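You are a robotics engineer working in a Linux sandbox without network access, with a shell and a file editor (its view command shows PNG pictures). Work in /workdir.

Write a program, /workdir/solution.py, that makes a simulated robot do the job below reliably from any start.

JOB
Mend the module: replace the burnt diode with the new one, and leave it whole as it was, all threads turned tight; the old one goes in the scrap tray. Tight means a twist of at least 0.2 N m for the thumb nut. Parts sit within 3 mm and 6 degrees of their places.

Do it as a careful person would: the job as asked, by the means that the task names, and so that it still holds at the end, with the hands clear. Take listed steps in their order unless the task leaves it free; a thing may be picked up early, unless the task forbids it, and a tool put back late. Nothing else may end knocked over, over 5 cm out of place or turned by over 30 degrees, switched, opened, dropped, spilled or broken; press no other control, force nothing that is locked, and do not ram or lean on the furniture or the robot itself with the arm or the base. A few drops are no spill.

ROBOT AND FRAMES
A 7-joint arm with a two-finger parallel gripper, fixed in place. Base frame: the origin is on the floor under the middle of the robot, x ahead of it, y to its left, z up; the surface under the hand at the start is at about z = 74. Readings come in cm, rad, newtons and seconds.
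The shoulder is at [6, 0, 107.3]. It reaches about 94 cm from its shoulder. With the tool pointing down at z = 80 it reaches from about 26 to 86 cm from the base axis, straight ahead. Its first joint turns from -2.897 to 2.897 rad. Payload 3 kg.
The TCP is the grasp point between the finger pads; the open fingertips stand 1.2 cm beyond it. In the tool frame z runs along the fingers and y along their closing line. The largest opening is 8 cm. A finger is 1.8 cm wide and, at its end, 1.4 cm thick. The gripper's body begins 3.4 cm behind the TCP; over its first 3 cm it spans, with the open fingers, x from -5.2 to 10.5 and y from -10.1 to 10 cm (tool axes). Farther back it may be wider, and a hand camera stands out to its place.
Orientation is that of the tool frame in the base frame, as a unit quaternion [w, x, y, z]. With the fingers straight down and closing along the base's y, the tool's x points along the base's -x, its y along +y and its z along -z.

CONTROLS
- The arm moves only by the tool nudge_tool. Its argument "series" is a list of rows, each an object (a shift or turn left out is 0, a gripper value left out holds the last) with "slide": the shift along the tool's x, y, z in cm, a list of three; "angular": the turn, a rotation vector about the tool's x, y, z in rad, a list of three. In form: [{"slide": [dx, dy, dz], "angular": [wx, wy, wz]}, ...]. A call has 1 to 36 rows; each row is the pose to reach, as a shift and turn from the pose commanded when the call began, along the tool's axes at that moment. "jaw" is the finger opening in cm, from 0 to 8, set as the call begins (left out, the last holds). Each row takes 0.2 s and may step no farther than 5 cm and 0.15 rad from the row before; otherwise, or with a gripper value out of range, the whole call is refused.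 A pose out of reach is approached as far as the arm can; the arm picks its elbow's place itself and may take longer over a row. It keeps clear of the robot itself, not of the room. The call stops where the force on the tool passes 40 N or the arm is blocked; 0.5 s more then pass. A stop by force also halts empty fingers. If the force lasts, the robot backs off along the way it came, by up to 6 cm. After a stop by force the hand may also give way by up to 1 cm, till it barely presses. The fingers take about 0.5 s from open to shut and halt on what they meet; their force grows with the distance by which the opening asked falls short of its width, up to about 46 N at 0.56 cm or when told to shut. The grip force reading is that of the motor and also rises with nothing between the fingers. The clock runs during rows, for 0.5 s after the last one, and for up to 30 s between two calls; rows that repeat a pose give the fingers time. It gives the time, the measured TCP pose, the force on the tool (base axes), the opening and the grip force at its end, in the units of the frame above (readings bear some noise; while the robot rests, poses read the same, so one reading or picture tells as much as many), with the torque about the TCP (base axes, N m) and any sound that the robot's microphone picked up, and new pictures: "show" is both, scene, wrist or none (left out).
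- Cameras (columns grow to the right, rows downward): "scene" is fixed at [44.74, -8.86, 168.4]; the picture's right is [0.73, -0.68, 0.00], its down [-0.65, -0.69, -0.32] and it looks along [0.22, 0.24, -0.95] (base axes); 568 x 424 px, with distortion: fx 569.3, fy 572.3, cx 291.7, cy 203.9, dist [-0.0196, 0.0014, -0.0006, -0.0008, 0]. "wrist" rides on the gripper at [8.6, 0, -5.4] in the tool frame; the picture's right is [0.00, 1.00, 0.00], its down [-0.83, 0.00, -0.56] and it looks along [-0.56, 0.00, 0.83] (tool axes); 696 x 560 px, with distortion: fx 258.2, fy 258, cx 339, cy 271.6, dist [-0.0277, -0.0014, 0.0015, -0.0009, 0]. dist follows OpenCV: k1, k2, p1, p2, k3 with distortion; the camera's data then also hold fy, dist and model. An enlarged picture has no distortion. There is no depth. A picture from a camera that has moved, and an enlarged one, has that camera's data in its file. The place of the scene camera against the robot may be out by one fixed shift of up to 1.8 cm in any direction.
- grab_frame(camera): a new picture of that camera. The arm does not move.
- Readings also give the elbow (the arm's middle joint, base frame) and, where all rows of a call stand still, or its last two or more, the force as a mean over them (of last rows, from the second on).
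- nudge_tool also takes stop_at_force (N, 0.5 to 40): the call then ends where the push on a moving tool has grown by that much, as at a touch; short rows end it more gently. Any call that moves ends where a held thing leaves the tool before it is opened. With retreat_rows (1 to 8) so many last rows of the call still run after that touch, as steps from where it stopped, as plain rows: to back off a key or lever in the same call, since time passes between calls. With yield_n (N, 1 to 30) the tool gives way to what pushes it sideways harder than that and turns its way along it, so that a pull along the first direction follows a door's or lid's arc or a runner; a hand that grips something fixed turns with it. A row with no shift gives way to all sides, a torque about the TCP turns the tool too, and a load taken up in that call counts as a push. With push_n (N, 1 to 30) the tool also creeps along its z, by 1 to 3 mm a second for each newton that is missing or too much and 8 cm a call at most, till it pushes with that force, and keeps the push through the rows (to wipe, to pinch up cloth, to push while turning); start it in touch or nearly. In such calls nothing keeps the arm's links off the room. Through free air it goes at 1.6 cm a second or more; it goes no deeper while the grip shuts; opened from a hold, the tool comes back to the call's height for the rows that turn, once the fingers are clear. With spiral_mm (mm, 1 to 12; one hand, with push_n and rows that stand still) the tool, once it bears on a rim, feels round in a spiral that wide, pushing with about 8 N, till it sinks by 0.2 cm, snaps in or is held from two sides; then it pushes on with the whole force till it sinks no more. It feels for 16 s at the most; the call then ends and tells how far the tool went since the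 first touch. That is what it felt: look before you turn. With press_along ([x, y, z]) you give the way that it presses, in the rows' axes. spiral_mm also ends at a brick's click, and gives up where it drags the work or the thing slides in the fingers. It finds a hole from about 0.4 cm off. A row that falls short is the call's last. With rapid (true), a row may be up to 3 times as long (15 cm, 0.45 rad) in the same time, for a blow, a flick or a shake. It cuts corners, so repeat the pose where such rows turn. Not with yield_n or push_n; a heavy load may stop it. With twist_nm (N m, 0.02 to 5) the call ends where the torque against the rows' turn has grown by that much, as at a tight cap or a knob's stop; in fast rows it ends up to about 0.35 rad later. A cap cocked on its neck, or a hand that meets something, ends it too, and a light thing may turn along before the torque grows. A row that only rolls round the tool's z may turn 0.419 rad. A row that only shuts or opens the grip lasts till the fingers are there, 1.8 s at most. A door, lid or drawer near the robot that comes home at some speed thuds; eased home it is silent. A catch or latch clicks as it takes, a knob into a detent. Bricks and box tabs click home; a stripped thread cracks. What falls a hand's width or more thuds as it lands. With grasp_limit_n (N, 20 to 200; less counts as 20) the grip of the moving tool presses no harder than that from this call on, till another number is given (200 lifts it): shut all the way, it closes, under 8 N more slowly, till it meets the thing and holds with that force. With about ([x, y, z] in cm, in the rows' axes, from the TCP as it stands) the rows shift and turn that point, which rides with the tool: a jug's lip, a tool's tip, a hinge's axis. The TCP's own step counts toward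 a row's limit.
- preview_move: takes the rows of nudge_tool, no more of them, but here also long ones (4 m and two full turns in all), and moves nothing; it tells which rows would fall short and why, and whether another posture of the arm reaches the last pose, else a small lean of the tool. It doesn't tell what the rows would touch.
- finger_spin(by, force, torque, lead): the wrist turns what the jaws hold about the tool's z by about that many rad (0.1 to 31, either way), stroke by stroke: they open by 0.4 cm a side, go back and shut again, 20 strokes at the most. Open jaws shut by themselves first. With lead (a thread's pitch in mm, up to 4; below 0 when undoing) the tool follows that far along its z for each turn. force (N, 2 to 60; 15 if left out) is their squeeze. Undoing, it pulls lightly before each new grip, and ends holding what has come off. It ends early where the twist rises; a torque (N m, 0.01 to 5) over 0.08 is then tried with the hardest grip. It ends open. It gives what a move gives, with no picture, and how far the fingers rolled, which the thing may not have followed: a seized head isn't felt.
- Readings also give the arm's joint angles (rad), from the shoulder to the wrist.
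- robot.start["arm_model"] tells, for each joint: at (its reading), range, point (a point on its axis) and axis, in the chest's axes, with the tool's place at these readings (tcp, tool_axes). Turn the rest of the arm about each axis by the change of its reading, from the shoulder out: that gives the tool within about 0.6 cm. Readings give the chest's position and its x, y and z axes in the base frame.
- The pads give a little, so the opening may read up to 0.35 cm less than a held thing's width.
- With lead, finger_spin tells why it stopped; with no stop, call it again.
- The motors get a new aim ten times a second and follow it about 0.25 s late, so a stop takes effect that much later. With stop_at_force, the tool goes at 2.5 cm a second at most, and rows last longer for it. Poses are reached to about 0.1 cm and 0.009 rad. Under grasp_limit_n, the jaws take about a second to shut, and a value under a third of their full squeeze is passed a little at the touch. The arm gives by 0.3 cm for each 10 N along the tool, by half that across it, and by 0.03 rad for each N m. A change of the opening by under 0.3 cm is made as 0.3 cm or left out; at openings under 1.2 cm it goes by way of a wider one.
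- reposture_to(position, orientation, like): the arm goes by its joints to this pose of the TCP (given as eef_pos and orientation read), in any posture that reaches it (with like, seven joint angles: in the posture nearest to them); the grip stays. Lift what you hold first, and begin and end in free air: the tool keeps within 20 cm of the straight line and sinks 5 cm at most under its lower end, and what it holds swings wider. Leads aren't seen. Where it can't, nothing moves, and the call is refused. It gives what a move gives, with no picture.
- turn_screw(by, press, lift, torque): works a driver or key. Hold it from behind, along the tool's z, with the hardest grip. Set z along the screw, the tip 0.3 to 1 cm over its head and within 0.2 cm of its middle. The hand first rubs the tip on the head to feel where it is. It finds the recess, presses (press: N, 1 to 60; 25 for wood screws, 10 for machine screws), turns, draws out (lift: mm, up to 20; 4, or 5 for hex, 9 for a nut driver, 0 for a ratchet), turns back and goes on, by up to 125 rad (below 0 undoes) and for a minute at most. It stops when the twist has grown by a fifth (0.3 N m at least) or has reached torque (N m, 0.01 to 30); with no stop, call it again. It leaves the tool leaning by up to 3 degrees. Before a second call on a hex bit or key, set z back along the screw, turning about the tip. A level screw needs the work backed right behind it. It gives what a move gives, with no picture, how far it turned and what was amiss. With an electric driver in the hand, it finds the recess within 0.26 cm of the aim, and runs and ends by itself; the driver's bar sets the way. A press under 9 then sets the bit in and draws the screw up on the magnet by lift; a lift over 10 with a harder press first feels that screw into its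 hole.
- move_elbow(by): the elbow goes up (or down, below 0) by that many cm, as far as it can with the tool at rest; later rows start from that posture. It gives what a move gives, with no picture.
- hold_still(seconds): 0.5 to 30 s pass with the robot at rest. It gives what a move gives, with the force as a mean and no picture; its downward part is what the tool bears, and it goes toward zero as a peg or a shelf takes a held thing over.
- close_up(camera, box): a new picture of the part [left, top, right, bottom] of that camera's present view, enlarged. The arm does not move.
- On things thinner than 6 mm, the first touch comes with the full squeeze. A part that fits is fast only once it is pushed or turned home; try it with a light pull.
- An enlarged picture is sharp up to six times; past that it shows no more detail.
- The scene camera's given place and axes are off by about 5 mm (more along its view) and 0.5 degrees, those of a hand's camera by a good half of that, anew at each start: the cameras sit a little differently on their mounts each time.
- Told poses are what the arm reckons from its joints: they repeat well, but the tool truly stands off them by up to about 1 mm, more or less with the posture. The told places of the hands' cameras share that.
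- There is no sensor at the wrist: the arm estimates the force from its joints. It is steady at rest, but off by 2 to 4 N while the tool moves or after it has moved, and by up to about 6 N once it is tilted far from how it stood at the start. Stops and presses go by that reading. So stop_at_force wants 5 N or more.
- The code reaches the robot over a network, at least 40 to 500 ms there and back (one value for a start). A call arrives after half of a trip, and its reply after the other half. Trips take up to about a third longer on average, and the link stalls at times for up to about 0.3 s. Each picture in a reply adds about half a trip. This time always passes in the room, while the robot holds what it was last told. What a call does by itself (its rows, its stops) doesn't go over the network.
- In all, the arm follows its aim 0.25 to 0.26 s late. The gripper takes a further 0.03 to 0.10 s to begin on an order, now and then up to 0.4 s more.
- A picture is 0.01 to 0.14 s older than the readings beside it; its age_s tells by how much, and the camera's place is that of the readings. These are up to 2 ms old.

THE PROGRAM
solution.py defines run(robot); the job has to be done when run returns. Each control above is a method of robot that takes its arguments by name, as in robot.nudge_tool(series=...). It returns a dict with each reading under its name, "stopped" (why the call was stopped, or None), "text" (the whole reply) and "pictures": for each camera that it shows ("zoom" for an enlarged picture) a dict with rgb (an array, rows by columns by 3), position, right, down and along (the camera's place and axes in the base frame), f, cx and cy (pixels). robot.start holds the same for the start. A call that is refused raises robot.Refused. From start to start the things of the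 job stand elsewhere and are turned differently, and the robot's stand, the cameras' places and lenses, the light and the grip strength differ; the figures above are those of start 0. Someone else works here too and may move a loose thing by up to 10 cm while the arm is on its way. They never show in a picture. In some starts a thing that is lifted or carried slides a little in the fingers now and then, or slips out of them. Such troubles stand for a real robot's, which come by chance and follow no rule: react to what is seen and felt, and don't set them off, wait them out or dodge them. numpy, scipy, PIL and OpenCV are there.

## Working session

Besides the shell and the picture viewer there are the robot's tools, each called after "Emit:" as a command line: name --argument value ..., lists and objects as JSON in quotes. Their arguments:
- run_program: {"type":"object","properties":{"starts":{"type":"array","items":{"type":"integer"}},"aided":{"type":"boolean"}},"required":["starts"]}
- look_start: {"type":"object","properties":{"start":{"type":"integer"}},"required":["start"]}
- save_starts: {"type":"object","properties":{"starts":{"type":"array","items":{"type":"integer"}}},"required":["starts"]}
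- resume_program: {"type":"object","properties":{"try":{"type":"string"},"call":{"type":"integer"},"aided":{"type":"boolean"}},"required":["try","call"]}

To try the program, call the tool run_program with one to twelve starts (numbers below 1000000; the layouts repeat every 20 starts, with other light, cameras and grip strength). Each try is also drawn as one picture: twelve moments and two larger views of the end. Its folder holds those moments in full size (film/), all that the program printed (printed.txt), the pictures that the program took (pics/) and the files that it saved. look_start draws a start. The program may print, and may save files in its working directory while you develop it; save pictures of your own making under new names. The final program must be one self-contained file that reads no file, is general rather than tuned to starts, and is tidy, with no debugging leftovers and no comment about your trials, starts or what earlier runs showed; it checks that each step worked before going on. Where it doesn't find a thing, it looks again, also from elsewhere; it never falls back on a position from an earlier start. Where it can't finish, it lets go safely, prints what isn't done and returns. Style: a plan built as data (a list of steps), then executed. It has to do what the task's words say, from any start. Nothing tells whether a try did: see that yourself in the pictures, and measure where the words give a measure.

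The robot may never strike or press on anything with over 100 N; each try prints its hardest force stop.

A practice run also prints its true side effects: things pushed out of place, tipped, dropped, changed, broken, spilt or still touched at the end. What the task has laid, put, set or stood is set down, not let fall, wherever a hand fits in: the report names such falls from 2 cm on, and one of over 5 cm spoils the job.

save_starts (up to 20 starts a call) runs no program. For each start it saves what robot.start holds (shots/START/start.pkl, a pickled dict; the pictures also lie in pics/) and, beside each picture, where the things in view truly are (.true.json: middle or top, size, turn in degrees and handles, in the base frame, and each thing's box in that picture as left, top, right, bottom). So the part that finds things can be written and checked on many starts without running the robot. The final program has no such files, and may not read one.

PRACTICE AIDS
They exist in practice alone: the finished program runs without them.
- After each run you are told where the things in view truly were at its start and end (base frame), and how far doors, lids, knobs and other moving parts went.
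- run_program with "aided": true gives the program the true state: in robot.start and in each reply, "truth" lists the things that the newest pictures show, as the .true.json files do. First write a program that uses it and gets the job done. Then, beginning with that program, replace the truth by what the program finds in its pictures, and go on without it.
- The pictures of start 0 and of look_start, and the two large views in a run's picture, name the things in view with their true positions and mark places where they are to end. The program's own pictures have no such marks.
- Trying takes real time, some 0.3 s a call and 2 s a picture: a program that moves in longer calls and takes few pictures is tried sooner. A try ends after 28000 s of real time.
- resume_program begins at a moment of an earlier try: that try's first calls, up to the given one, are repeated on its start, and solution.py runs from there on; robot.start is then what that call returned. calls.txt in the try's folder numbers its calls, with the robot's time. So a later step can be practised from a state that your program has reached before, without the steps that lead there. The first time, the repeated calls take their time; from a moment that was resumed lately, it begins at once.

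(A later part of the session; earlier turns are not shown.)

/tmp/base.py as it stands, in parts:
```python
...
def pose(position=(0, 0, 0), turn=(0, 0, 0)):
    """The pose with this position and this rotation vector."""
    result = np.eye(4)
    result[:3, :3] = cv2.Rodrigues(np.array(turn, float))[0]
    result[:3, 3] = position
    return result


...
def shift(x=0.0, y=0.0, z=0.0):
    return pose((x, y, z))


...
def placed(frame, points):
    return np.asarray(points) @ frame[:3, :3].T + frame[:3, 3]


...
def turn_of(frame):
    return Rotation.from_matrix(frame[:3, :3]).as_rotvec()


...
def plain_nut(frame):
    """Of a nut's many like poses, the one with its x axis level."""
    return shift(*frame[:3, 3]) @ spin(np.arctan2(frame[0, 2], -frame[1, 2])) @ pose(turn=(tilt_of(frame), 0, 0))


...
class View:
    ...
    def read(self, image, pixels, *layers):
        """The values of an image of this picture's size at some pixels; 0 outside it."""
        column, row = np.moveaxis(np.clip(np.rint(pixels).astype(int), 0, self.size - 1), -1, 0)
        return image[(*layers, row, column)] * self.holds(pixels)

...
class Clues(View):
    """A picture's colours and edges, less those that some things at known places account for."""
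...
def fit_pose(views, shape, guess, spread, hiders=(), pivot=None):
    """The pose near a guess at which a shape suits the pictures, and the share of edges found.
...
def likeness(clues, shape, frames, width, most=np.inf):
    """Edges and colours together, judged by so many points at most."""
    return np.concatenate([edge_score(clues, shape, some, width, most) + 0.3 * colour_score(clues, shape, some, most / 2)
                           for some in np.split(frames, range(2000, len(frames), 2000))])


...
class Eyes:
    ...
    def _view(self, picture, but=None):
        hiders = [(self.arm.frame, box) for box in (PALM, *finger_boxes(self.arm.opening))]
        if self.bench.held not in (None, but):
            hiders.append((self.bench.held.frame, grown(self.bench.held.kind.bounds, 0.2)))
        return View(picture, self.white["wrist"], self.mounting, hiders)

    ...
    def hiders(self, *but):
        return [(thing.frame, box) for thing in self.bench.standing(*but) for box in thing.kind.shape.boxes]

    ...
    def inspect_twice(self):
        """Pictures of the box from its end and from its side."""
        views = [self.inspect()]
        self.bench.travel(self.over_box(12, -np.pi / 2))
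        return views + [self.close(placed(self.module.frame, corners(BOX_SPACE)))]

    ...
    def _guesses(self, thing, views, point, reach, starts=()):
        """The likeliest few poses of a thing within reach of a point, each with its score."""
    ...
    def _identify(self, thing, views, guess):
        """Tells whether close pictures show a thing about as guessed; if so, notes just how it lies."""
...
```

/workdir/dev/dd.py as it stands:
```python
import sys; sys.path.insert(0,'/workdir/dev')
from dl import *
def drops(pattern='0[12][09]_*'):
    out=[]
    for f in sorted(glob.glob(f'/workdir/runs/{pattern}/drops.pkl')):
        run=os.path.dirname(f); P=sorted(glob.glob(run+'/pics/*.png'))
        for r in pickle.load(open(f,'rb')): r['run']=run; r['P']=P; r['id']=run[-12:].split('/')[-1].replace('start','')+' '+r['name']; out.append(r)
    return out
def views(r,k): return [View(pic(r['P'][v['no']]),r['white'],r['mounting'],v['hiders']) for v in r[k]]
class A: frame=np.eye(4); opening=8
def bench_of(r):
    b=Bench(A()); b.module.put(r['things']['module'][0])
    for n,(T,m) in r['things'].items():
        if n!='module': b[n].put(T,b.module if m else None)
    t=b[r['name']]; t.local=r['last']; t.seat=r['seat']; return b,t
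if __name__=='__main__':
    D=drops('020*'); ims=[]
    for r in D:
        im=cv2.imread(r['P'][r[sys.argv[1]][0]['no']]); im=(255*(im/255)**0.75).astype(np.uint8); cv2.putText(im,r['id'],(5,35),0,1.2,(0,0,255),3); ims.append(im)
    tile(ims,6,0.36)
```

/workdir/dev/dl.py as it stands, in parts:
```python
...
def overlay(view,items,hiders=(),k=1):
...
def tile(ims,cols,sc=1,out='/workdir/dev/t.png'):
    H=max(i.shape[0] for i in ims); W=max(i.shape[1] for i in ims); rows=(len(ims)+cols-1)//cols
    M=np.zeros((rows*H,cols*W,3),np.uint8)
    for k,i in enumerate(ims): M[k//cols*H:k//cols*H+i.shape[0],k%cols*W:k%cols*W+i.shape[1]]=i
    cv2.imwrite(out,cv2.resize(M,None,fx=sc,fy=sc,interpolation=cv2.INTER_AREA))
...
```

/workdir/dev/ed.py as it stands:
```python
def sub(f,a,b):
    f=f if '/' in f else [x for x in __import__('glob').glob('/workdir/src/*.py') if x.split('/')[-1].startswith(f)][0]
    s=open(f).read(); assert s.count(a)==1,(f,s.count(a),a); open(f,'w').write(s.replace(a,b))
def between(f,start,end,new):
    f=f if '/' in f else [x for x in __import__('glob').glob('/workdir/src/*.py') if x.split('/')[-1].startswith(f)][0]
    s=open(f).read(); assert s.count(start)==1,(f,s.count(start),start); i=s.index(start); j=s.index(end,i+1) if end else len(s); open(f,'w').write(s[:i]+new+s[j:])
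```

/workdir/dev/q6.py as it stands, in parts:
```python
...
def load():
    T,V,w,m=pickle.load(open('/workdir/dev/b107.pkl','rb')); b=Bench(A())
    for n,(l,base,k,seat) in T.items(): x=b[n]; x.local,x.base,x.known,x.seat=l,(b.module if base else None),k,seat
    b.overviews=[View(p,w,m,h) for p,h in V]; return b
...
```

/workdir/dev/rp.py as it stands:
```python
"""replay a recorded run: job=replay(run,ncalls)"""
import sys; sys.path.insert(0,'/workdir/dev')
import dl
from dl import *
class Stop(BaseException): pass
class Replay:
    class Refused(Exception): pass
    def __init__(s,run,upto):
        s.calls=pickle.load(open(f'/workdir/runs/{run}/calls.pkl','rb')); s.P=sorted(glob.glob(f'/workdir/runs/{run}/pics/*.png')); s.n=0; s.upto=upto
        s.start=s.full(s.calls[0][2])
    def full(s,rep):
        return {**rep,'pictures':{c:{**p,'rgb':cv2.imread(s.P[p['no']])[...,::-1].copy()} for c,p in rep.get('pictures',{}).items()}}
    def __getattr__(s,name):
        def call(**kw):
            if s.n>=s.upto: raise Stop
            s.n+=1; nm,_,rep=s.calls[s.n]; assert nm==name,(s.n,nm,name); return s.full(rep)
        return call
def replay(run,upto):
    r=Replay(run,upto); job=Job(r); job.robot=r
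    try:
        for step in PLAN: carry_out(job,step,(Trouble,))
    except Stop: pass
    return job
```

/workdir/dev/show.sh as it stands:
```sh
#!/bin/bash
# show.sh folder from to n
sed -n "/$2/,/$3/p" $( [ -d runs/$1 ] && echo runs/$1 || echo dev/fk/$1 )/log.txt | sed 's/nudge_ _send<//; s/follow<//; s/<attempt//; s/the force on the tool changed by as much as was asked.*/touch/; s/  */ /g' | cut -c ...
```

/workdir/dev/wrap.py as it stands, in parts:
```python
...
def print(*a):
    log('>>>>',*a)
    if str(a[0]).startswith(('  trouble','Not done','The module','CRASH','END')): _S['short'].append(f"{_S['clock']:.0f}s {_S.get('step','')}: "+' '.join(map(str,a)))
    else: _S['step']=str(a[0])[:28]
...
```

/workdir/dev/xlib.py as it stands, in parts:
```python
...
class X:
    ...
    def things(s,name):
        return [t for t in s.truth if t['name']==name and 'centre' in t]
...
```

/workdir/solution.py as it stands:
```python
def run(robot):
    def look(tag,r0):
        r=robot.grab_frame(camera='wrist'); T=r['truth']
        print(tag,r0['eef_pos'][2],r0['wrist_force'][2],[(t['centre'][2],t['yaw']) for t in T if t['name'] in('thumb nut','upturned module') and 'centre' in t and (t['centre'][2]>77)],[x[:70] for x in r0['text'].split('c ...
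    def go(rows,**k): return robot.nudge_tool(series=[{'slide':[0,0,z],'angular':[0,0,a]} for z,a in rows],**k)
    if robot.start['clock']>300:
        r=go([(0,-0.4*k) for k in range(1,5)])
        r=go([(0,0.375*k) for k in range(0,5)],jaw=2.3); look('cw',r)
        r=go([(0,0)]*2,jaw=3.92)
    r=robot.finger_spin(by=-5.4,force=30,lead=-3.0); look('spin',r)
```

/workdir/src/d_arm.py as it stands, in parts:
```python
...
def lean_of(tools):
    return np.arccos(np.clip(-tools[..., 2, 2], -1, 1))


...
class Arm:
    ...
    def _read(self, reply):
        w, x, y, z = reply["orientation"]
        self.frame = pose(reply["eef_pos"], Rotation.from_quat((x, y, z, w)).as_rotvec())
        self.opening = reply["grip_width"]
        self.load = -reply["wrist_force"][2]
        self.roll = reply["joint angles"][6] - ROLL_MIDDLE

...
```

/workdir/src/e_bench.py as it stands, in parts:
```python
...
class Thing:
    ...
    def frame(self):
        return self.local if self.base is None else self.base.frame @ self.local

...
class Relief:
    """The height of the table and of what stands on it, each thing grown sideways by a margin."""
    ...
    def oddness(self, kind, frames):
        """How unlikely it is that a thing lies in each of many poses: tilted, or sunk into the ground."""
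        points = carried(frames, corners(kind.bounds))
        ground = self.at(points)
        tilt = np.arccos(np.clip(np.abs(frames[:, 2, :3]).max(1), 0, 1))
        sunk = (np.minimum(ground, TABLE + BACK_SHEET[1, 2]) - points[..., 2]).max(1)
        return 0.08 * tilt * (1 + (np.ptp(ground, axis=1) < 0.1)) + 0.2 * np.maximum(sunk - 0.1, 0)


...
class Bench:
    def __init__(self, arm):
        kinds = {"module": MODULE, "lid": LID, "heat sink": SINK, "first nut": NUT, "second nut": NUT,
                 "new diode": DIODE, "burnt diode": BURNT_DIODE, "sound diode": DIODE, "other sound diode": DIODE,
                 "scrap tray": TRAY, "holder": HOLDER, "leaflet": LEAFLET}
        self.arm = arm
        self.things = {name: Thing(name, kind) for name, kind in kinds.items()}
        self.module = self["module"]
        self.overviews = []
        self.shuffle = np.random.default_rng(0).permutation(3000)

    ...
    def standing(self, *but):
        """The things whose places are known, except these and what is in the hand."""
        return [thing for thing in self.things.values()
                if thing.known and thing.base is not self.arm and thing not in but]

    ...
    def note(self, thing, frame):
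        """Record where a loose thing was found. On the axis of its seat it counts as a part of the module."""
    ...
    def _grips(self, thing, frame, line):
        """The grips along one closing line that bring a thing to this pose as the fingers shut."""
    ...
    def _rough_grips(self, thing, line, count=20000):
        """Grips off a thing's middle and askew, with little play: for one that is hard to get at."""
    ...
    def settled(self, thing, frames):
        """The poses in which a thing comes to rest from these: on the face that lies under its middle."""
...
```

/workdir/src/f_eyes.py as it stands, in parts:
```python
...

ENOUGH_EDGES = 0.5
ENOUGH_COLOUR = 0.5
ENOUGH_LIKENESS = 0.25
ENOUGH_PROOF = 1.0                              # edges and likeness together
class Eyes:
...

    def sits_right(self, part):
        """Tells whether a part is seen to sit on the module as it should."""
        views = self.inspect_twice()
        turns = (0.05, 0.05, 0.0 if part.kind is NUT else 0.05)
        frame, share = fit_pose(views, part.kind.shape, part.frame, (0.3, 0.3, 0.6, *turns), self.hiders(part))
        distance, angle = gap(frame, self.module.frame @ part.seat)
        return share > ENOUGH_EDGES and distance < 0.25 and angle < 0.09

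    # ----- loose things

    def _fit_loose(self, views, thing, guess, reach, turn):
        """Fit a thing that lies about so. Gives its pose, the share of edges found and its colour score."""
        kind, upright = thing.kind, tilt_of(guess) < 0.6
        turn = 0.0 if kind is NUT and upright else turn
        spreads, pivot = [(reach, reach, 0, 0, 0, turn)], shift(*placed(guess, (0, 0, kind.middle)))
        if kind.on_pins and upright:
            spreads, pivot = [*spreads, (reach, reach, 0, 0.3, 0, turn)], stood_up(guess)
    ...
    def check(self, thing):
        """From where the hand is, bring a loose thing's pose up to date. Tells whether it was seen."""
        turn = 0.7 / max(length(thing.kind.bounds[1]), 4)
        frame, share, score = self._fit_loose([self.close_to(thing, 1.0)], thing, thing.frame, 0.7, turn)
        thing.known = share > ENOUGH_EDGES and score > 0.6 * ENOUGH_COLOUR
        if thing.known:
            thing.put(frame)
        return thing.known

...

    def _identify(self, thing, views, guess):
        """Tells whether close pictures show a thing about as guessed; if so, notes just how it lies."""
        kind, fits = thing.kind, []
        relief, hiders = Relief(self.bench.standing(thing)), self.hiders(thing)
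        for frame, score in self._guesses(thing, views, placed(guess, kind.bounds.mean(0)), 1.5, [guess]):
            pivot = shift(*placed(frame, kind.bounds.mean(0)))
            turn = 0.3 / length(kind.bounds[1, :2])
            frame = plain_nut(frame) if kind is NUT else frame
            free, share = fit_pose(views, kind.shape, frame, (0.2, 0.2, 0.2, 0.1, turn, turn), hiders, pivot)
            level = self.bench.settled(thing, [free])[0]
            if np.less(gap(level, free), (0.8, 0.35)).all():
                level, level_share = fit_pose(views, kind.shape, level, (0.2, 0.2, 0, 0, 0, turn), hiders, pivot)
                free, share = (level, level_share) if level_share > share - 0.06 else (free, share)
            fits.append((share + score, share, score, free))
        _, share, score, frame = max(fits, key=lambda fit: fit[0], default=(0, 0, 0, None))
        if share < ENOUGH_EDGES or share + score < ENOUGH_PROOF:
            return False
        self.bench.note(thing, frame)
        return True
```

View /workdir/dev/t.png

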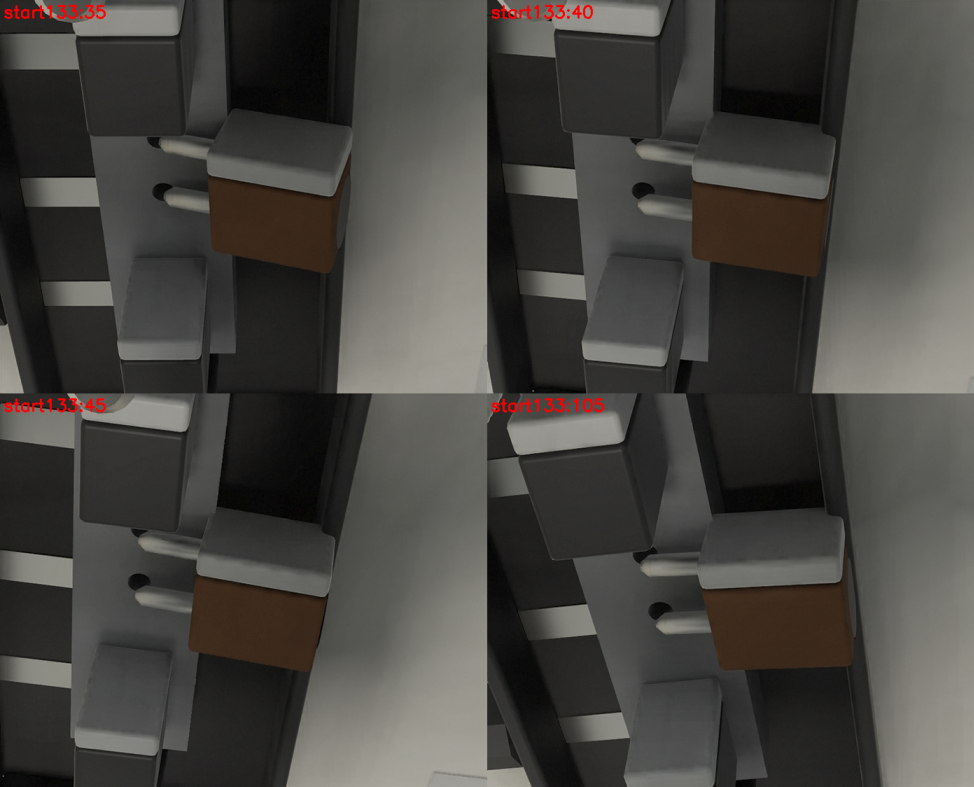

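```bash
cd /workdir/dev; export OMP_NUM_THREADS=1 OPENBLAS_NUM_THREADS=1; cat > z1.py <<'E'
from rp import *
import cloudpickle
E
cat > z1.py <<'E'
from rp import *
job=replay('028_start133',144); b=job.bench; t=b['burnt diode']
print(t.known,t.frame[:3,3])
for line in t.kind.lines:
    g=b._grips(t,t.frame,line); r=b._rough_grips(t,line)
    print(line,len(g),len(r),[round(x.cost,1) for x in r[:5]])
    for x in r[:3]: print('   ',x.opening,(inverse(t.frame)@x.tool)[:3,3],lean_of(x.tool),x.tool[2,1])
pickle.dump({n:(x.frame,x.base is not None,x.known) for n,x in b.things.items() if x.local is not None},open('z1.pkl','wb'))
E
time python z1.py 2>&1 | tail -22
```

```text
  trouble: the arm was held up on its way
Traceback (most recent call last):
  File "/workdir/dev/z1.py", line 2, in <module>
    job=replay('028_start133',144); b=job.bench; t=b['burnt diode']
  File "/workdir/dev/rp.py", line 21, in replay
    for step in PLAN: carry_out(job,step,(Trouble,))
                      ~~~~~~~~~^^^^^^^^^^^^^^^^^^^^^
  File "src", line 2119, in carry_out
  File "src", line 2119, in <genexpr>
  File "src", line 2107, in attempt
  File "src", line 2064, in recover
  File "src", line 1646, in check_in_hand
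  File "src", line 1448, in close_to
  File "src", line 1445, in close
  File "/workdir/dev/rp.py", line 16, in call
    s.n+=1; nm,_,rep=s.calls[s.n]; assert nm==name,(s.n,nm,name); return s.full(rep)
                                          ^^^^^^^^
AssertionError: (133, 'nudge_tool', 'close_up')
real	0m10.737s
user	0m10.264s
sys	0m0.446s
```

```bash
cd /workdir/dev; export OMP_NUM_THREADS=1 OPENBLAS_NUM_THREADS=1; cat > z1.py <<'E'
from rp import *
job=replay('028_start133',129); b=job.bench; t=b['burnt diode']
t.put(pose((35.09,49.2,76.16),np.radians([70.46,-31.27,-41.39])))
print(t.known,t.frame[:3,3], (inverse(b.module.frame)@t.frame))
for line in t.kind.lines:
    g=b._grips(t,t.frame,line); r=b._rough_grips(t,line)
    print(line,len(g),len(r),[round(x.cost,1) for x in r[:5]])
    for x in r[:3]: print('   ',x.opening,(inverse(t.frame)@x.tool)[:3,3],lean_of(x.tool),x.tool[2,1])
E
time python z1.py 2>&1 | tail -22
```

```text
True [35.09 49.2  76.16] [[ 1.     0.006  0.006  0.021]
 [ 0.004  0.258 -0.966 -0.084]
 [-0.007  0.966  0.258  2.16 ]
 [ 0.     0.     0.     1.   ]]
Line(width=1.2, height=2.0, angle=1.5707963267948966, roll=0.0, leans=3.141592653589793, slack=0.6) 0 0 []
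Line(width=1.8, height=1.6, angle=0.0, roll=0.0, leans=3.141592653589793, slack=0.6) 0 71 [np.float64(4.0), np.float64(4.2), np.float64(4.5), np.float64(5.1), np.float64(5.1)]
    3.3 [-0.012  0.783  2.482] 0.019844934931796447 0.019832472264101928
    3.0 [0.011 0.839 2.368] 0.08832136817476485 0.019557411745910105
    3.0 [0.012 0.681 2.719] 0.01127487548762423 0.011205753860443627
Line(width=2.7, height=1.35, angle=1.5707963267948966, roll=1.5707963267948966, leans=0.1, slack=0.15) 0 0 []
Line(width=2.7, height=1.35, angle=1.5707963267948966, roll=-1.5707963267948966, leans=0.1, slack=0.15) 0 290 [np.float64(4.5), np.float64(4.5), np.float64(4.6), np.float64(4.6), np.float64(5.5)]
    4.2 [-0.107  0.975  1.601] 0.012040535405254866 0.009262311640117616
    4.5 [-0.116  0.99   1.61 ] 0.024023976769496597 0.013755591410862885
    4.2 [0.023 0.944 1.613] 0.00960034956847712 -0.0094830234144048
real	0m12.184s
user	0m11.448s
sys	0m0.711s
```

```bash
cd /workdir; cat runs/028_start127/printed.txt | tail -12; dev/show.sh 028_start127 "DROP new" "XXXX" 70 190 | grep -v "fit _identify" | head -40; grep -m3 "put module\|put new diode\|put holder" runs/028_start127/log.txt | cut -c1-200;  grep -m2 "put new diode" runs/028_start127/log.txt | cut -c1-200
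```

```text
0s survey the table: END plan {'plug in the new diode': 4, 'take off the first thu': 20, 'put the lid back': 23}
126s take off the first thumb nut:   trouble: induced drop
708s plug in the new diode:   trouble: induced drop
732s plug in the new diode:   trouble: the fingers can't get at the new diode
738s plug in the new diode:   trouble: the fingers can't get at the new diode
743s plug in the new diode:   trouble: the fingers can't get at the new diode
749s plug in the new diode:   trouble: the fingers can't get at the new diode
754s plug in the new diode:   trouble: the fingers can't get at the new diode
758s plug in the new diode: Not done: plug in the new diode; put the heat sink back; put the lid back; screw the second thumb nut on tight; screw the first thumb nut on tight
761s plug in the new diode: END cpu 26s
[ 705.9 #196] !!!! DROP new diode [77.52 51.38 78.03]
[ 707.0 #197] _dfollow 2 {'jaw': 2.62} [77.51 51.36 78.11] F [0.7, 2.4, -1.1] w 2.64 0.0 q7 -2.136
[ 708.0 #198] _dfollow 2 {} [77.5 51.36 78.58] F [0.8, 3.1, -0.5] w 2.64 0.0 q7 -2.129
[ 708.0 #198] >>>> trouble: induced drop
[ 708.0 #198] put new diode lose<recover [ 78.01 51.56 76.02 -0.08 0.37 -159.56] err [ 0.42 -1.44 2.77] yaw -0.6 tilt 90
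[ 709.2 #199] set_jaw<let_go 2 {'jaw': 3.9400000000000004} [77.5 51.36 78.58] F [0.6, 3.1, -0.5] w 3.92 0.1 q7 -2.129
[ 711.4 #200] _dfollow 8 {} [77.55 51.27 82.58] F [-0.6, 2.4, -0.3] w 3.92 0.0 q7 -2.117
[ 717.5 #201] _dfollow 27 {'jaw': 8.0} [68.2 51.41 85.81] F [0.3, 0.5, 0.2] w 7.96 0.1 q7 0.098
[ 719.7 #202] _dfollow 8 {'jaw': 8.0} [66.04 51.37 86.56] F [-0.1, -0.1, 0.1] w 7.96 0.0 q7 0.709
[ 722.0 #204] _dfollow 8 {'jaw': 8.0} [70.48 45.07 86.54] F [-1.1, 0.6, 0.4] w 7.96 0.0 q7 -0.051
[ 725.3 #206] _dfollow 5 {'jaw': 8.0} [68.49 48.56 83.61] F [-0.6, 0.7, 0.1] w 7.96 0.1 q7 0.258
[ 726.6 #208] _dfollow 3 {'jaw': 8.0} [68.89 47.82 83.65] F [-0.7, 0.1, -0.5] w 7.96 0.0 q7 0.169
[ 726.6 #209] put new diode note<_identify<find [ 77.98 51.59 74.6 20.45 -116.45 -116.45] err [-0.08 -0.14 0. ] yaw -1.1 tilt 90
[ 732.1 #210] _dfollow 14 {'jaw': 8.0} [59.28 19.01 85.93] F [-0.4, 0.4, -0.5] w 7.96 0.0 q7 -1.288
[ 732.1 #211] fit inspect<bring<seat pic [53] share 0.86 change [ 0.01 -0. 0. 0. 0. -0.02] 0.1s
[ 732.1 #211] put module inspect<bring<seat [ 59.35 18.99 74. 0. 0. -77.12] err [-0.05 -0.11 0.05] yaw -0.1 tilt 0
[ 732.1 #211] >>>> trouble: the fingers can't get at the new diode
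[ 733.7 #212] set_jaw<let_go 2 {'jaw': 8} [59.29 19.02 85.92] F [-0.4, 0.4, -0.6] w 7.96 0.0 q7 -1.286
[ 735.9 #213] _dfollow 8 {} [59.29 18.98 89.9 ] F [-0.4, 0.2, -0.6] w 7.96 0.0 q7 -1.325
[ 737.7 #214] _dfollow 6 {'jaw': 8.0} [59.36 19.04 85.96] F [-0.5, -0.3, -0.2] w 7.96 0.1 q7 -1.286
[ 737.7 #215] fit inspect<bring<seat pic [54] share 0.87 change [0.02 0.01 0. 0. 0. 0.03] 0.1s
[ 737.7 #215] put module inspect<bring<seat [ 59.37 19. 74. 0. 0. -77.09] err [-0.03 -0.1 0.05] yaw -0.1 tilt 0
[ 737.7 #215] >>>> trouble: the fingers can't get at the new diode
[ 739.3 #216] set_jaw<let_go 2 {'jaw': 8} [59.36 19.04 85.97] F [-0.5, -0.3, -0.2] w 7.96 0.1 q7 -1.286
[ 741.5 #217] _dfollow 8 {} [59.34 18.96 89.97] F [-0.5, 1.4, -0.9] w 7.96 0.1 q7 -1.325
[ 743.3 #218] _dfollow 6 {'jaw': 8.0} [59.4 18.98 85.98] F [0.0, 0.4, 0.1] w 7.96 0.1 q7 -1.288
[ 743.3 #219] fit inspect<bring<seat pic [55] share 0.84 change [-0. 0. 0. 0. 0. 0.01] 0.1s
[ 743.3 #219] put module inspect<bring<seat [ 59.37 19. 74. 0. 0. -77.08] err [-0.03 -0.1 0.05] yaw -0.1 tilt 0
[ 743.3 #219] >>>> trouble: the fingers can't get at the new diode
[ 744.9 #220] set_jaw<let_go 2 {'jaw': 8} [59.41 18.98 86.01] F [0.0, 0.4, 0.0] w 7.96 0.2 q7 -1.288
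[ 747.1 #221] _dfollow 8 {} [59.37 18.93 90.01] F [-0.4, 1.7, 0.0] w 7.96 0.1 q7 -1.325
[ 748.9 #222] _dfollow 6 {'jaw': 8.0} [59.35 18.95 85.98] F [-0.3, 1.1, 0.0] w 7.96 0.0 q7 -1.285
[ 748.9 #223] fit inspect<bring<seat pic [56] share 0.84 change [-0. -0. 0. 0. 0. -0.06] 0.1s
[ 748.9 #223] put module inspect<bring<seat [ 59.37 19. 74. 0. 0. -77.14] err [-0.03 -0.1 0.05] yaw -0.1 tilt 0
[ 748.9 #223] >>>> trouble: the fingers can't get at the new diode
[ 750.5 #224] set_jaw<let_go 2 {'jaw': 8} [59.35 18.95 85.99] F [-0.2, 1.1, 0.1] w 7.96 0.1 q7 -1.285
[ 752.7 #225] _dfollow 8 {} [59.43 18.97 89.97] F [-0.1, 0.6, -0.9] w 7.96 0.1 q7 -1.321
[ 754.5 #226] _dfollow 6 {'jaw': 8.0} [59.35 19.04 86.03] F [-0.4, 0.0, 0.9] w 7.96 0.1 q7 -1.285
[ 754.5 #227] fit inspect<bring<seat pic [57] share 0.83 change [-0.03 0.02 0. 0. 0. 0.01] 0.1s
[ 754.5 #227] put module inspect<bring<seat [ 59.35 19.01 74. 0. 0. -77.13] err [-0.05 -0.09 0.05] yaw -0.1 tilt 0
[   0.0 #2]   put module _set_module<find_module<survey  [ 61.47  20.74  74.    -0.    -0.   -91.62] err [0.27 1.34 0.05] yaw 0.4 tilt 0
[   3.9 #4]   put module _set_module<find_module<survey  [ 60.81  19.22  74.    -0.    -0.   -91.91] err [-0.39 -0.18  0.05] yaw 0.1 tilt 0
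[  22.2 #18]   put module survey<survey<attempt  [ 61.07  19.34  74.    -0.    -0.   -92.39] err [-0.13 -0.06  0.05] yaw -0.4 tilt 0
[  36.3 #26]   put new diode note<_identify<find  [  78.11   51.4    74.     -0.     -0.   -159.63] err [-0.09 -0.2   0.05] yaw -0.6 tilt 0
[ 696.4 #191]   put new diode check<pick<bring  [  78.05   51.54   74.     -0.     -0.   -159.73] err [-0.15 -0.06  0.05] yaw -0.7 tilt 0
```

```bash
cd /workdir/dev; export OMP_NUM_THREADS=1 OPENBLAS_NUM_THREADS=1; cat > st.py <<'E'
"""state(run,n): bench of a recorded run after n calls (replayed with that run's own code), in today's classes"""
from rp import *
def _old(run,n):
    f=f'/workdir/dev/cache/{run}_{n}.pkl'; os.makedirs('/workdir/dev/cache',exist_ok=True)
    if not os.path.exists(f):
        import types; m=types.ModuleType('old'); sys.modules['old']=m; G=m.__dict__; exec(compile(open(f'/workdir/runs/{run}/solution.py').read(),'old','exec'),G)
        try: G['_run'](G['_Rec'](Replay(run,n)))
        except Stop: pass
        j=G['_S']['job']
        pickle.dump(dict(things={k:(t.local,'arm' if t.base is j.arm else t.base and 'module',t.known,t.seat) for k,t in j.bench.things.items()},
            white=j.eyes.white,mounting=j.eyes.mounting,over=[v.no for v in j.bench.overviews]),open(f,'wb'))
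    return pickle.load(open(f,'rb'))
def state(run,n):
    s=_old(run,n); r=Replay(run,n); job=Job(r); job.eyes.white=s['white']; job.eyes.mounting=s['mounting']
    def view(no):
        for name,kw,rep in r.calls:
            for c,p in rep['pictures'].items():
                if p['no']==no:
                    keep=dict(vars(job.arm)); job.arm._read(rep) if 'orientation' in rep else None
                    v=job.eyes._view(r.full(rep)['pictures'][c]); vars(job.arm).update(keep); v.no=no; return v
    for name,kw,rep in r.calls[:n+1]:
        if 'orientation' in rep: job.arm._read(rep); job.arm.aim=job.arm.frame
    job.bench.overviews=[view(k) for k in s['over']]
    for k,(local,base,known,seat) in s['things'].items():
        t=job.bench[k]; t.local,t.known,t.seat=local,known,seat; t.base={'arm':job.arm,'module':job.module,None:None}[base]
    job.view=view; return job
E
cd ..; grep -n "put new diode note" runs/028_start134/log.txt | cut -c1-200; grep -n "put heat sink note" runs/028_start129/log.txt | cut -c1-200; grep -B7 "put heat sink note" runs/028_start129/log.txt | head -8 | cut -c1-160;  grep -B7 "put new diode note.*73.0" runs/028_start134/log.txt | head -8| cut -c1-160
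```

```text
36:[  47.1 #26]   put new diode note<_identify<find  [ 10.46  75.76  73.92   0.35   0.33 -70.05] err [-0.03 -0.15 -0.03] yaw 0.9 tilt 0
285:[ 524.0 #205]   put new diode note<_identify<find  [ 10.74  75.76  74.52 -77.52  55.05 -53.82] err [-0.09 -0.18 -0.09] yaw 0.9 tilt 90
319:[ 592.2 #228]   put new diode note<_identify<find  [   6.34   70.54   73.05    0.47    0.07 -161.57] err [-0.07 -0.16 -0.9 ] yaw 1.4 tilt 180
176:[ 340.8 #128]   put heat sink note<_identify<find  [ 41.33  47.08  77.66 105.28 -34.27 -29.08] err [-0.43 -0.46 -0.93] yaw 2.6 tilt 0
188:[ 368.4 #138]   put heat sink note<_identify<find  [ 41.49  47.31  77.57  94.64 -30.15 -31.42] err [-0.28 -0.25 -0.9 ] yaw 2.6 tilt 0
201:[ 395.7 #148]   put heat sink note<_identify<find  [ 41.49  47.26  77.74  95.55 -30.7  -31.05] err [-0.29 -0.31 -0.75] yaw 2.6 tilt 0
213:[ 422.5 #158]   put heat sink note<_identify<find  [ 40.9   47.52  77.42  23.45  73.27 119.34] err [-0.16  0.83 -0.69] yaw 178.8 tilt 0
225:[ 450.4 #168]   put heat sink note<_identify<find  [ 41.4   46.89  77.61 -63.61  19.18 -41.44] err [ 0.35  0.2  -0.53] yaw -1.9 tilt 0
241:[ 481.7 #180]   put heat sink note<_identify<find  [ 41.48  47.31  77.7   95.99 -31.01 -30.92] err [-0.3  -0.26 -0.79] yaw 2.5 tilt 0
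253:[ 508.4 #190]   put heat sink note<_identify<find  [ 41.48  47.28  77.61  94.02 -30.48 -31.34] err [-0.3  -0.29 -0.86] yaw 2.4 tilt 0
265:[ 535.6 #200]   put heat sink note<_identify<find  [ 41.49  47.3   77.6   94.55 -30.03 -31.56] err [-0.28 -0.26 -0.88] yaw 2.6 tilt 0
276:[ 562.7 #210]   put heat sink note<_identify<find  [40.06 46.26 76.95 18.46 91.07 97.5 ] err [-0.95 -0.4  -1.33] yaw 175.9 tilt 0
288:[ 589.1 #220]   put heat sink note<_identify<find  [ 41.47  47.32  77.63  96.11 -31.27 -30.69] err [-0.3  -0.24 -0.87] yaw 2.5 tilt 0
312:[ 625.6 #238]   put heat sink note<_identify<find  [ 40.21  46.25  77.45 -68.61  23.66 -36.41] err [-0.83 -0.41 -0.75] yaw 0.3 tilt 0
336:[ 663.1 #254]   put heat sink note<_identify<find  [ 40.    46.68  76.98  24.29  87.39 108.41] err [-1.02 -0.08 -1.26] yaw 178.5 tilt 0
356:[ 700.4 #270]   put heat sink note<_identify<find  [ 40.43  46.38  77.21  22.63  82.7  111.76] err [-0.61 -0.38 -0.98] yaw 178.5 tilt 0
[ 340.8 #127]      nudge_ _send<follow<_dfollow 14 {'jaw': 8.0} [41.36 47.1  86.67] F [-0.8, 1.0, 1.2] w 8.0 0.0 q7 -0.658
[ 340.8 #128] fit _identify<find<locate pic [29, 30] share 0.54 change [-0.04  0.3   0.31  7.13  4.91  2.9 ] 0.1s
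[ 340.8 #128] fit _identify<find<locate pic [29, 30] share 0.62 change [-0.08 -0.17  0.44  2.56 -4.13 -0.59] 0.1s
[ 340.8 #128] fit _identify<find<locate pic [29, 30] share 0.42 change [ 0.    0.01  0.    0.   -0.   -0.89] 0.1s
[ 340.8 #128] fit _identify<find<locate pic [29, 30] share 0.53 change [-0.11 -0.25  0.54  2.74 -4.33 -0.28] 0.1s
[ 340.8 #128] fit _identify<find<locate pic [29, 30] share 0.42 change [ 0.02  0.01 -0.   -0.    0.   -1.55] 0.1s
[ 340.8 #128] fit _identify<find<locate pic [29, 30] share 0.51 change [-0.17 -0.14 -0.18  2.72  2.8   2.05] 0.1s
[ 340.8 #128]   put heat sink note<_identify<find  [ 41.33  47.08  77.66 105.28 -34.27 -29.08] err [-0.43 -0.46 -0.93] yaw 2.6 tilt 0
[ 592.2 #228] fit _identify<find<locate pic [58, 59] share 0.84 change [-0.    0.01 -0.01 -0.31 -0.09  0.14] 0.1s
[ 592.2 #228] fit _identify<find<locate pic [58, 59] share 0.82 change [ 0.01 -0.02  0.    0.   -0.    1.32] 0.1s
[ 592.2 #228] fit _identify<find<locate pic [58, 59] share 0.91 change [ 0.02  0.02 -0.06 -0.16  0.05  0.66] 0.1s
[ 592.2 #228] fit _identify<find<locate pic [58, 59] share 0.74 change [-0.    0.01  0.02  0.63  1.34 -0.6 ] 0.1s
[ 592.2 #228] fit _identify<find<locate pic [58, 59] share 0.71 change [ 0.   -0.01  0.    0.    0.    0.21] 0.1s
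[ 592.2 #228] fit _identify<find<locate pic [58, 59] share 0.71 change [-0.    0.02  0.03  0.64  1.37 -0.63] 0.1s
[ 592.2 #228] fit _identify<find<locate pic [58, 59] share 0.68 change [ 0.   -0.01  0.    0.    0.    0.23] 0.1s
[ 592.2 #228]   put new diode note<_identify<find  [   6.34   70.54   73.05    0.47    0.07 -161.57] err [-0.07 -0.16 -0.9 ] yaw 1.4 tilt 180
```

```bash
cd /workdir/dev; export OMP_NUM_THREADS=1 OPENBLAS_NUM_THREADS=1; cat > z2.py <<'E'
from st import *
import dl
def go(run,n,name,pics,guess):
    job=state(run,n); e,b=job.eyes,job.bench; t=b[name]; V=[job.view(k) for k in pics]; t.known=False; t.base=None
    R=Relief(b.standing(t)); clues=[Clues(v,b.standing(t)) for v in V]
    for T,s in e._guesses(t,V,placed(guess,t.kind.bounds.mean(0)),1.5,[guess]):
        print(T[:3,3],np.degrees(turn_of(T)),'%.2f'%s,'odd',R.oddness(t.kind,T[None]))
    if t.seat is not None:
        S=b.module.frame@t.seat; print('seat',S[:3,3],likeness(clues,t.kind.shape,S[None],0.1),R.oddness(t.kind,S[None]),fit_pose(V,t.kind.shape,S,(.2,.2,.2,.1,.05,.05),e.hiders(t))[1])
    print(e._identify(t,V,guess),t.frame[:3,3],np.degrees(turn_of(t.frame)),t.base is not None)
    return job,V,t
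job,V,t=go('028_start129',128,'heat sink',[29,30],pose([41.33,47.08,77.66],np.radians([105.28,-34.27,-29.08])))
ims=[overlay(v,[(t.kind.shape,t.frame)]) for v in V]
job,V,t=go('028_start134',228,'new diode',[58,59],pose([6.34,70.54,73.05],np.radians([0,0,-161.57])))
ims+=[overlay(v,[(t.kind.shape,t.frame)]) for v in V]; tile(ims,2,0.75)
E
time python z2.py 2>&1 | tail -22
```

```text
src:588: RuntimeWarning: overflow encountered in square
[40.9  46.52 78.03] [ 29.74  72.29 125.64] 0.50 odd [0.08]
[40.91 46.42 78.2 ] [-59.29  22.14 -35.74] 0.49 odd [0.08]
[41.04 45.92 79.16] [ 14.56  73.92 109.3 ] 0.48 odd [0.04]
[40.68 45.8  78.05] [ 18.4  80.5 109.3] 0.48 odd [0.04]
seat [41.3  47.11 77.8 ] [0.3] [0.] 0.8194174757281554
True [41.32 46.05 79.3 ] [ 15.36  80.89 105.13] False
[ 6.32 70.54 76.64] [  30.42 -177.02    0.23] 0.40 odd [0.]
[ 6.3  70.53 73.19] [  -1.22    2.01 -159.93] 0.35 odd [0.15]
[ 4.62 69.93 74.86] [-15.43  89.44  15.2 ] 0.30 odd [0.]
[ 8.01 71.13 74.83] [ 116.23   19.89 -117.03] 0.29 odd [0.]
seat [30.49 65.35 75.1 ] [0.] [0.] 0.0
True [ 6.26 70.6  72.91] [   0.87    0.15 -161.09] False
real	1m27.682s
user	1m23.223s
sys	0m2.758s
```

View /workdir/dev/t.png

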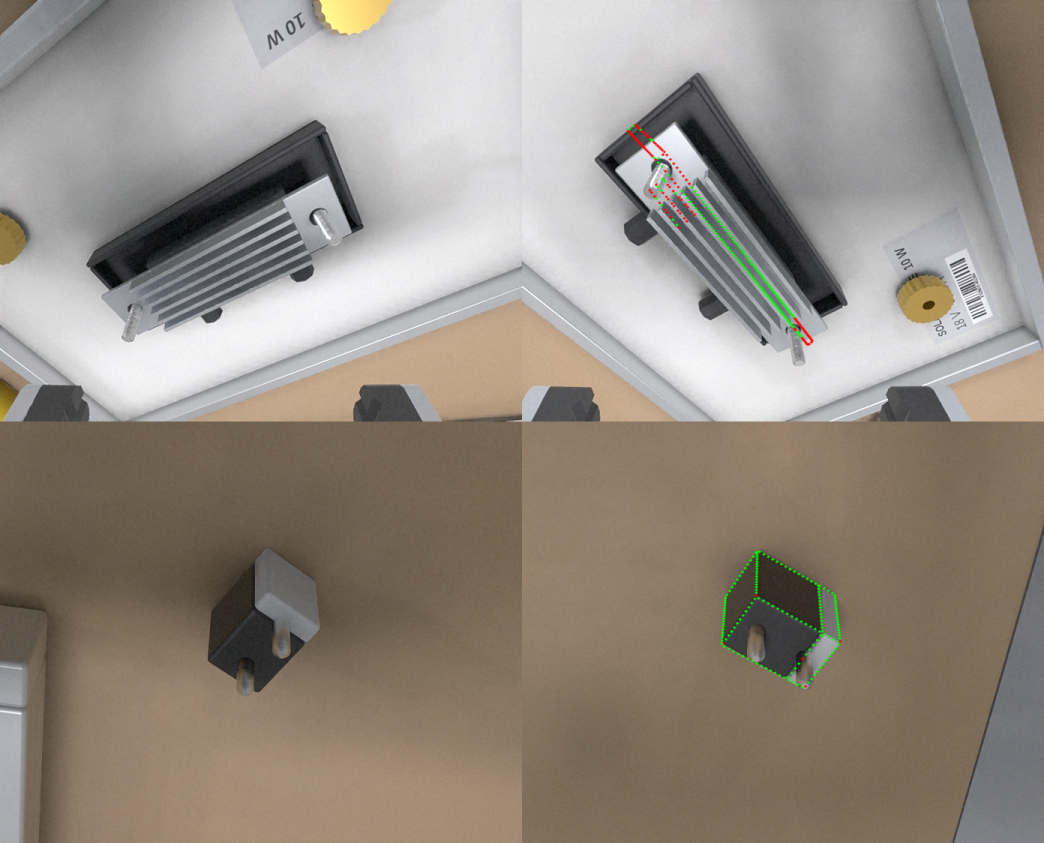

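```bash
cd /workdir/dev; export OMP_NUM_THREADS=1 OPENBLAS_NUM_THREADS=1; PYTHONPATH=$PYTHONPATH:. python - <<'E'
from ed import *
sub('/workdir/dev/st.py','''        for name,kw,rep in r.calls:
''','''        for name,kw,rep in r.calls:
            if 'orientation' in rep: last=rep
''')
sub('/workdir/dev/st.py',"job.arm._read(rep) if 'orientation' in rep else None","job.arm._read(last)")
E
time python z2.py 2>&1 | tail -22; python - <<'E'
import pickle
c=pickle.load(open('/workdir/runs/028_start129/calls.pkl','rb'))
print([(n,list(r.keys())[:30]) for n,k,r in c if n=='close_up'][0])
E
```

```text
[41.302 46.364 77.969] [ 14.621  78.118 105.599] 0.73 odd [0.041]
[41.117 46.504 78.035] [-68.004  14.607 -49.081] 0.72 odd [0.038]
[40.839 47.24  76.837] [ 15.041  72.141 110.948] 0.72 odd [0.115]
[39.942 46.446 76.817] [ 24.022  84.074 110.984] 0.70 odd [0.028]
seat [41.303 47.112 77.8  ] [0.643] [0.] 0.7853560682046138
True [41.51  46.366 78.096] [ 21.206  77.978 110.873] False
[ 6.314 70.516 76.695] [-28.721 177.58    0.029] 0.78 odd [0.]
[ 6.32  70.518 73.095] [   0.16     0.026 -161.626] 0.71 odd [0.162]
[ 8.008 71.119 74.889] [ 117.218   20.498 -116.762] 0.57 odd [0.002]
[ 4.612 69.926 74.87 ] [-14.773  88.844  15.597] 0.55 odd [0.002]
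seat [30.492 65.353 75.1  ] [0.] [0.] 0.0
True [ 6.336 70.541 73.047] [   0.457    0.076 -161.57 ] False
('close_up', ['stopped', 'text', '2.40 times; it has an f, cx and cy of its own', 'truth', 'pictures'])
real	0m10.414s
user	0m9.584s
sys	0m0.626s
```

```bash
cd /workdir/dev; export OMP_NUM_THREADS=1 OPENBLAS_NUM_THREADS=1; cp -r ../src ../src_v5; python s4.py 30 > s4_before.txt 2>&1; PYTHONPATH=$PYTHONPATH:. python - <<'E'
from ed import *
between('f_','    def _identify(self',None,'''    def _identify(self, thing, views, guess):
        """Tells whether close pictures show a thing about as guessed; if so, notes just how it lies."""
        kind, fits = thing.kind, []
        relief, hiders = Relief(self.bench.standing(thing)), self.hiders(thing)
        if thing.seat is not None:
            frame, share = self._fit_seated(views, thing, self.module.frame @ thing.seat)
            if share > PLAIN_EDGES and length((frame - guess)[:2, 3]) < 3:
                self.bench.note(thing, frame)
                return True
        for frame, score in self._guesses(thing, views, placed(guess, kind.bounds.mean(0)), 1.5, [guess]):
            pivot = shift(*placed(frame, kind.bounds.mean(0)))
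            turn = 0.3 / length(kind.bounds[1, :2])
            frame = plain_nut(frame) if kind is NUT else frame
            free, share = fit_pose(views, kind.shape, frame, (0.2, 0.2, 0.2, 0.1, turn, turn), hiders, pivot)
            level = self.bench.settled(thing, [free])[0]
            if np.less(gap(level, free), (0.8, 0.35)).all():
                level, level_share = fit_pose(views, kind.shape, level, (0.2, 0.2, 0, 0, 0, turn), hiders, pivot)
                free, share = (level, level_share) if level_share > share - 0.06 else (free, share)
            fits.append((1.5 * share + score - relief.oddness(kind, free[None])[0], share, score, free))
        _, share, score, frame = max(fits, key=lambda fit: fit[0], default=(0, 0, 0, None))
        if share < ENOUGH_EDGES or share + score < ENOUGH_PROOF:
            return False
        self.bench.note(thing, frame)
        return True

''')
between('f_','    def sits_right(self','    # ----- loose things','''    def _fit_seated(self, views, part, guess):
        turns = (0.05, 0.05, 0.0 if part.kind is NUT else 0.05)
        return fit_pose(views, part.kind.shape, guess, (0.3, 0.3, 0.6, *turns), self.hiders(part))

    def sits_right(self, part):
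        """Tells whether a part is seen to sit on the module as it should."""
        frame, share = self._fit_seated(self.inspect_twice(), part, part.frame)
        distance, angle = gap(frame, self.module.frame @ part.seat)
        return share > ENOUGH_EDGES and distance < 0.25 and angle < 0.09

''')
sub('f_','ENOUGH_EDGES = 0.5\n','ENOUGH_EDGES = 0.5\nPLAIN_EDGES = 0.7                               # so many that the colours need not be asked\n')
sub('f_','thing.known = share > ENOUGH_EDGES and score > 0.6 * ENOUGH_COLOUR','thing.known = share > PLAIN_EDGES or share > ENOUGH_EDGES and score > 0.6 * ENOUGH_COLOUR')
sub('e_',"+ 0.2 * np.maximum(sunk - 0.1, 0)","+ np.interp(sunk, (0.1, 0.5, 3), (0, 0.08, 2))")
E
python z2.py 2>&1 | grep "^True\|^False"; python s4.py 30 > s4_after.txt 2>&1; paste <(sed 's/ .*->/ /' s4_before.txt | cut -c1-60) <(sed 's/.*->//' s4_after.txt | cut -c1-44) | head -80
```

```text
True [41.303 47.112 77.816] [  0.      0.    -40.149] True
True [ 6.331 70.518 76.7  ] [-30.338 177.425  -0.   ] False
020_1  True d0.07 t0.0 sh 0.67 lk 0.58 grip w1.2 o2.5 lean 0	 True d0.07 t0.0 sh 0.67 lk 0.58 grip w1.2 o
020_10  True d0.12 t0.6 sh 0.95 lk 0.87 grip w5.6 o6.9 lean 	 True d0.12 t0.6 sh 0.95 lk 0.87 grip w5.6 o
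020_10  True d0.26 t2.0 sh 0.87 lk 0.71 grip w3.0 o4.3 lean 	 True d0.26 t2.0 sh 0.87 lk 0.71 grip w3.0 o
020_11  True d0.20 t0.2 sh 0.93 lk 0.78 grip w5.6 o6.9 lean 	 True d0.20 t0.2 sh 0.93 lk 0.78 grip w5.6 o
020_11  True d0.16 t0.0 sh 0.76 lk 0.69 grip w1.2 o2.5 lean 	 True d0.16 t0.0 sh 0.76 lk 0.69 grip w1.2 o
020_13  True d2.11 t15.0 sh 0.55 lk 0.55 grip w1.2 o2.5 lean	 True d0.40 t0.0 sh 0.59 lk 0.54 grip w1.2 o
020_2  True d0.06 t0.3 sh 0.87 lk 0.82 grip w5.6 o6.9 lean 0	 True d0.06 t0.3 sh 0.87 lk 0.82 grip w5.6 o
020_2  True d0.11 t0.0 sh 0.85 lk 0.85 grip w3.0 o4.3 lean 0	 True d0.11 t0.0 sh 0.85 lk 0.85 grip w3.0 o
020_2  True d0.12 t1.9 sh 0.88 lk 0.64 grip w2.7 o3.9 lean 0	 True d0.12 t1.9 sh 0.88 lk 0.64 grip w2.7 o
020_2  True d0.09 t0.0 sh 0.81 lk 0.82 grip w1.8 o3.6 lean 0	 True d0.09 t0.0 sh 0.81 lk 0.82 grip w1.8 o
020_2  True d0.11 t0.0 sh 0.66 lk 0.42 grip w2.7 o4.0 lean 0	 True d0.11 t0.0 sh 0.66 lk 0.42 grip w2.7 o
020_2  True d0.18 t0.0 sh 0.88 lk 0.86 grip w1.8 o3.1 lean 0	 True d0.18 t0.0 sh 0.88 lk 0.86 grip w1.8 o
020_3  True d0.11 t0.5 sh 0.82 lk 0.79 NOGRIP 5+4s	 True d0.11 t0.5 sh 0.82 lk 0.79 NOGRIP 5+4s
020_3  True d0.12 t0.0 sh 0.88 lk 0.71 grip w1.8 o3.6 lean 0	 True d0.12 t0.0 sh 0.88 lk 0.71 grip w1.8 o
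020_3  True d0.19 t1.7 sh 0.93 lk 0.54 grip w1.8 o3.0 lean 0	 True d0.19 t1.7 sh 0.93 lk 0.54 grip w1.8 o
020_3  True d0.09 t0.0 sh 0.85 lk 0.77 grip w1.2 o2.4 lean 0	 True d0.09 t0.0 sh 0.85 lk 0.77 grip w1.2 o
020_3  True d0.12 t1.1 sh 0.90 lk 0.52 grip w1.8 o3.9 lean 0	 True d0.12 t1.1 sh 0.90 lk 0.52 grip w1.8 o
020_4  True d0.05 t0.2 sh 0.93 lk 0.77 grip w5.6 o6.9 lean 0	 True d0.05 t0.2 sh 0.93 lk 0.77 grip w5.6 o
020_6  True d0.07 t0.2 sh 0.88 lk 0.73 grip w5.6 o7.8 lean 0	 True d0.07 t0.2 sh 0.88 lk 0.73 grip w5.6 o
020_7  True d0.09 t0.2 sh 0.87 lk 0.71 grip w5.6 o6.9 lean 0	 True d0.09 t0.2 sh 0.87 lk 0.71 grip w5.6 o
020_9  True d0.09 t0.1 sh 0.91 lk 0.77 grip w5.6 o6.9 lean 0	 True d0.09 t0.1 sh 0.91 lk 0.77 grip w5.6 o
019_0  True d0.07 t0.0 MOUNT sh 0.32 lk 0.50 grip w2.62 o3.9	 True d0.08 t0.0 MOUNT sh 0.32 lk 0.50 grip 
019_0  True d0.06 t0.0 sh 0.80 lk 0.63 grip w2.62 o3.9 lean 	 True d0.06 t0.0 sh 0.80 lk 0.63 grip w2.62 
019_0  True d0.10 t0.0 MOUNT sh 0.79 lk 0.43 grip w5.6 o6.9 	 True d0.10 t0.0 MOUNT sh 0.79 lk 0.43 grip 
019_1  True d0.09 t0.0 sh 0.88 lk 0.72 grip w2.62 o3.9 lean 	 True d0.09 t0.0 sh 0.88 lk 0.72 grip w2.62 
019_1  True d0.07 t0.0 sh 0.79 lk 0.66 grip w2.62 o3.9 lean 	 True d0.07 t0.0 sh 0.79 lk 0.66 grip w2.62 
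019_10  True d0.14 t0.0 MOUNT sh 0.47 lk 0.57 grip w2.62 o3.	 True d0.14 t0.0 MOUNT sh 0.48 lk 0.57 grip 
019_10  True d0.14 t0.0 sh 0.82 lk 0.60 grip w2.62 o3.9 lean	 True d0.14 t0.0 sh 0.82 lk 0.60 grip w2.62 
019_11  True d0.09 t0.9 sh 0.74 lk 0.62 grip w2.62 o3.9 lean	 True d0.09 t0.9 sh 0.74 lk 0.62 grip w2.62 
019_11  True d0.11 t0.0 sh 0.84 lk 0.59 grip w2.62 o3.9 lean	 True d0.11 t0.0 sh 0.84 lk 0.59 grip w2.62 
019_13  True d0.05 t0.0 MOUNT sh 0.75 lk 0.66 grip w2.62 o3.	 True d0.05 t0.0 MOUNT sh 0.75 lk 0.66 grip 
019_13  True d0.07 t0.0 sh 0.76 lk 0.65 grip w2.62 o3.9 lean	 True d0.07 t0.0 sh 0.76 lk 0.65 grip w2.62 
019_2  True d0.06 t0.0 MOUNT sh 0.30 lk 0.53 grip w2.62 o3.9	 True d0.06 t0.0 MOUNT sh 0.29 lk 0.53 grip 
019_2  True d0.15 t0.0 sh 0.73 lk 0.66 grip w2.62 o3.9 lean 	 True d0.15 t0.0 sh 0.73 lk 0.66 grip w2.62 
019_3  True d0.04 t0.0 MOUNT sh 0.36 lk 0.50 grip w2.62 o3.9	 True d0.04 t0.0 MOUNT sh 0.36 lk 0.50 grip 
019_3  True d0.18 t0.0 sh 0.83 lk 0.69 grip w2.62 o3.9 lean 	 True d0.18 t0.0 sh 0.83 lk 0.69 grip w2.62 
019_4  True d0.15 t0.0 sh 0.77 lk 0.59 grip w2.62 o3.9 lean 	 True d0.15 t0.0 sh 0.77 lk 0.59 grip w2.62 
019_4  True d0.13 t0.0 sh 0.90 lk 0.62 grip w2.62 o3.9 lean 	 True d0.13 t0.0 sh 0.90 lk 0.62 grip w2.62 
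019_6  True d0.08 t0.0 MOUNT sh 0.33 lk 0.52 grip w2.62 o3.9	 True d0.08 t0.0 MOUNT sh 0.34 lk 0.53 grip 
019_6  True d0.09 t0.1 sh 0.92 lk 0.50 grip w2.62 o3.9 lean 	 True d0.09 t0.1 sh 0.92 lk 0.50 grip w2.62 
019_7  True d0.05 t0.0 MOUNT sh 0.76 lk 0.65 grip w2.62 o3.9	 True d0.05 t0.0 MOUNT sh 0.76 lk 0.65 grip 
019_7  True d0.10 t0.0 sh 0.84 lk 0.72 grip w2.62 o3.9 lean 	 True d0.10 t0.0 sh 0.82 lk 0.71 grip w2.62 
019_8  True d0.09 t0.0 MOUNT sh 0.18 lk 0.43 grip w2.62 o3.9	 True d0.09 t0.0 MOUNT sh 0.19 lk 0.43 grip 
019_8  True d0.13 t0.0 sh 0.74 lk 0.67 grip w2.62 o3.9 lean 	 True d0.13 t0.0 sh 0.74 lk 0.67 grip w2.62 
019_9  True d0.08 t0.2 sh 0.81 lk 0.62 grip w2.62 o3.9 lean 	 True d0.08 t0.2 sh 0.81 lk 0.62 grip w2.62 
019_9  True d0.08 t0.0 sh 0.78 lk 0.69 grip w2.62 o3.9 lean 	 True d0.08 t0.0 sh 0.78 lk 0.69 grip w2.62 
```

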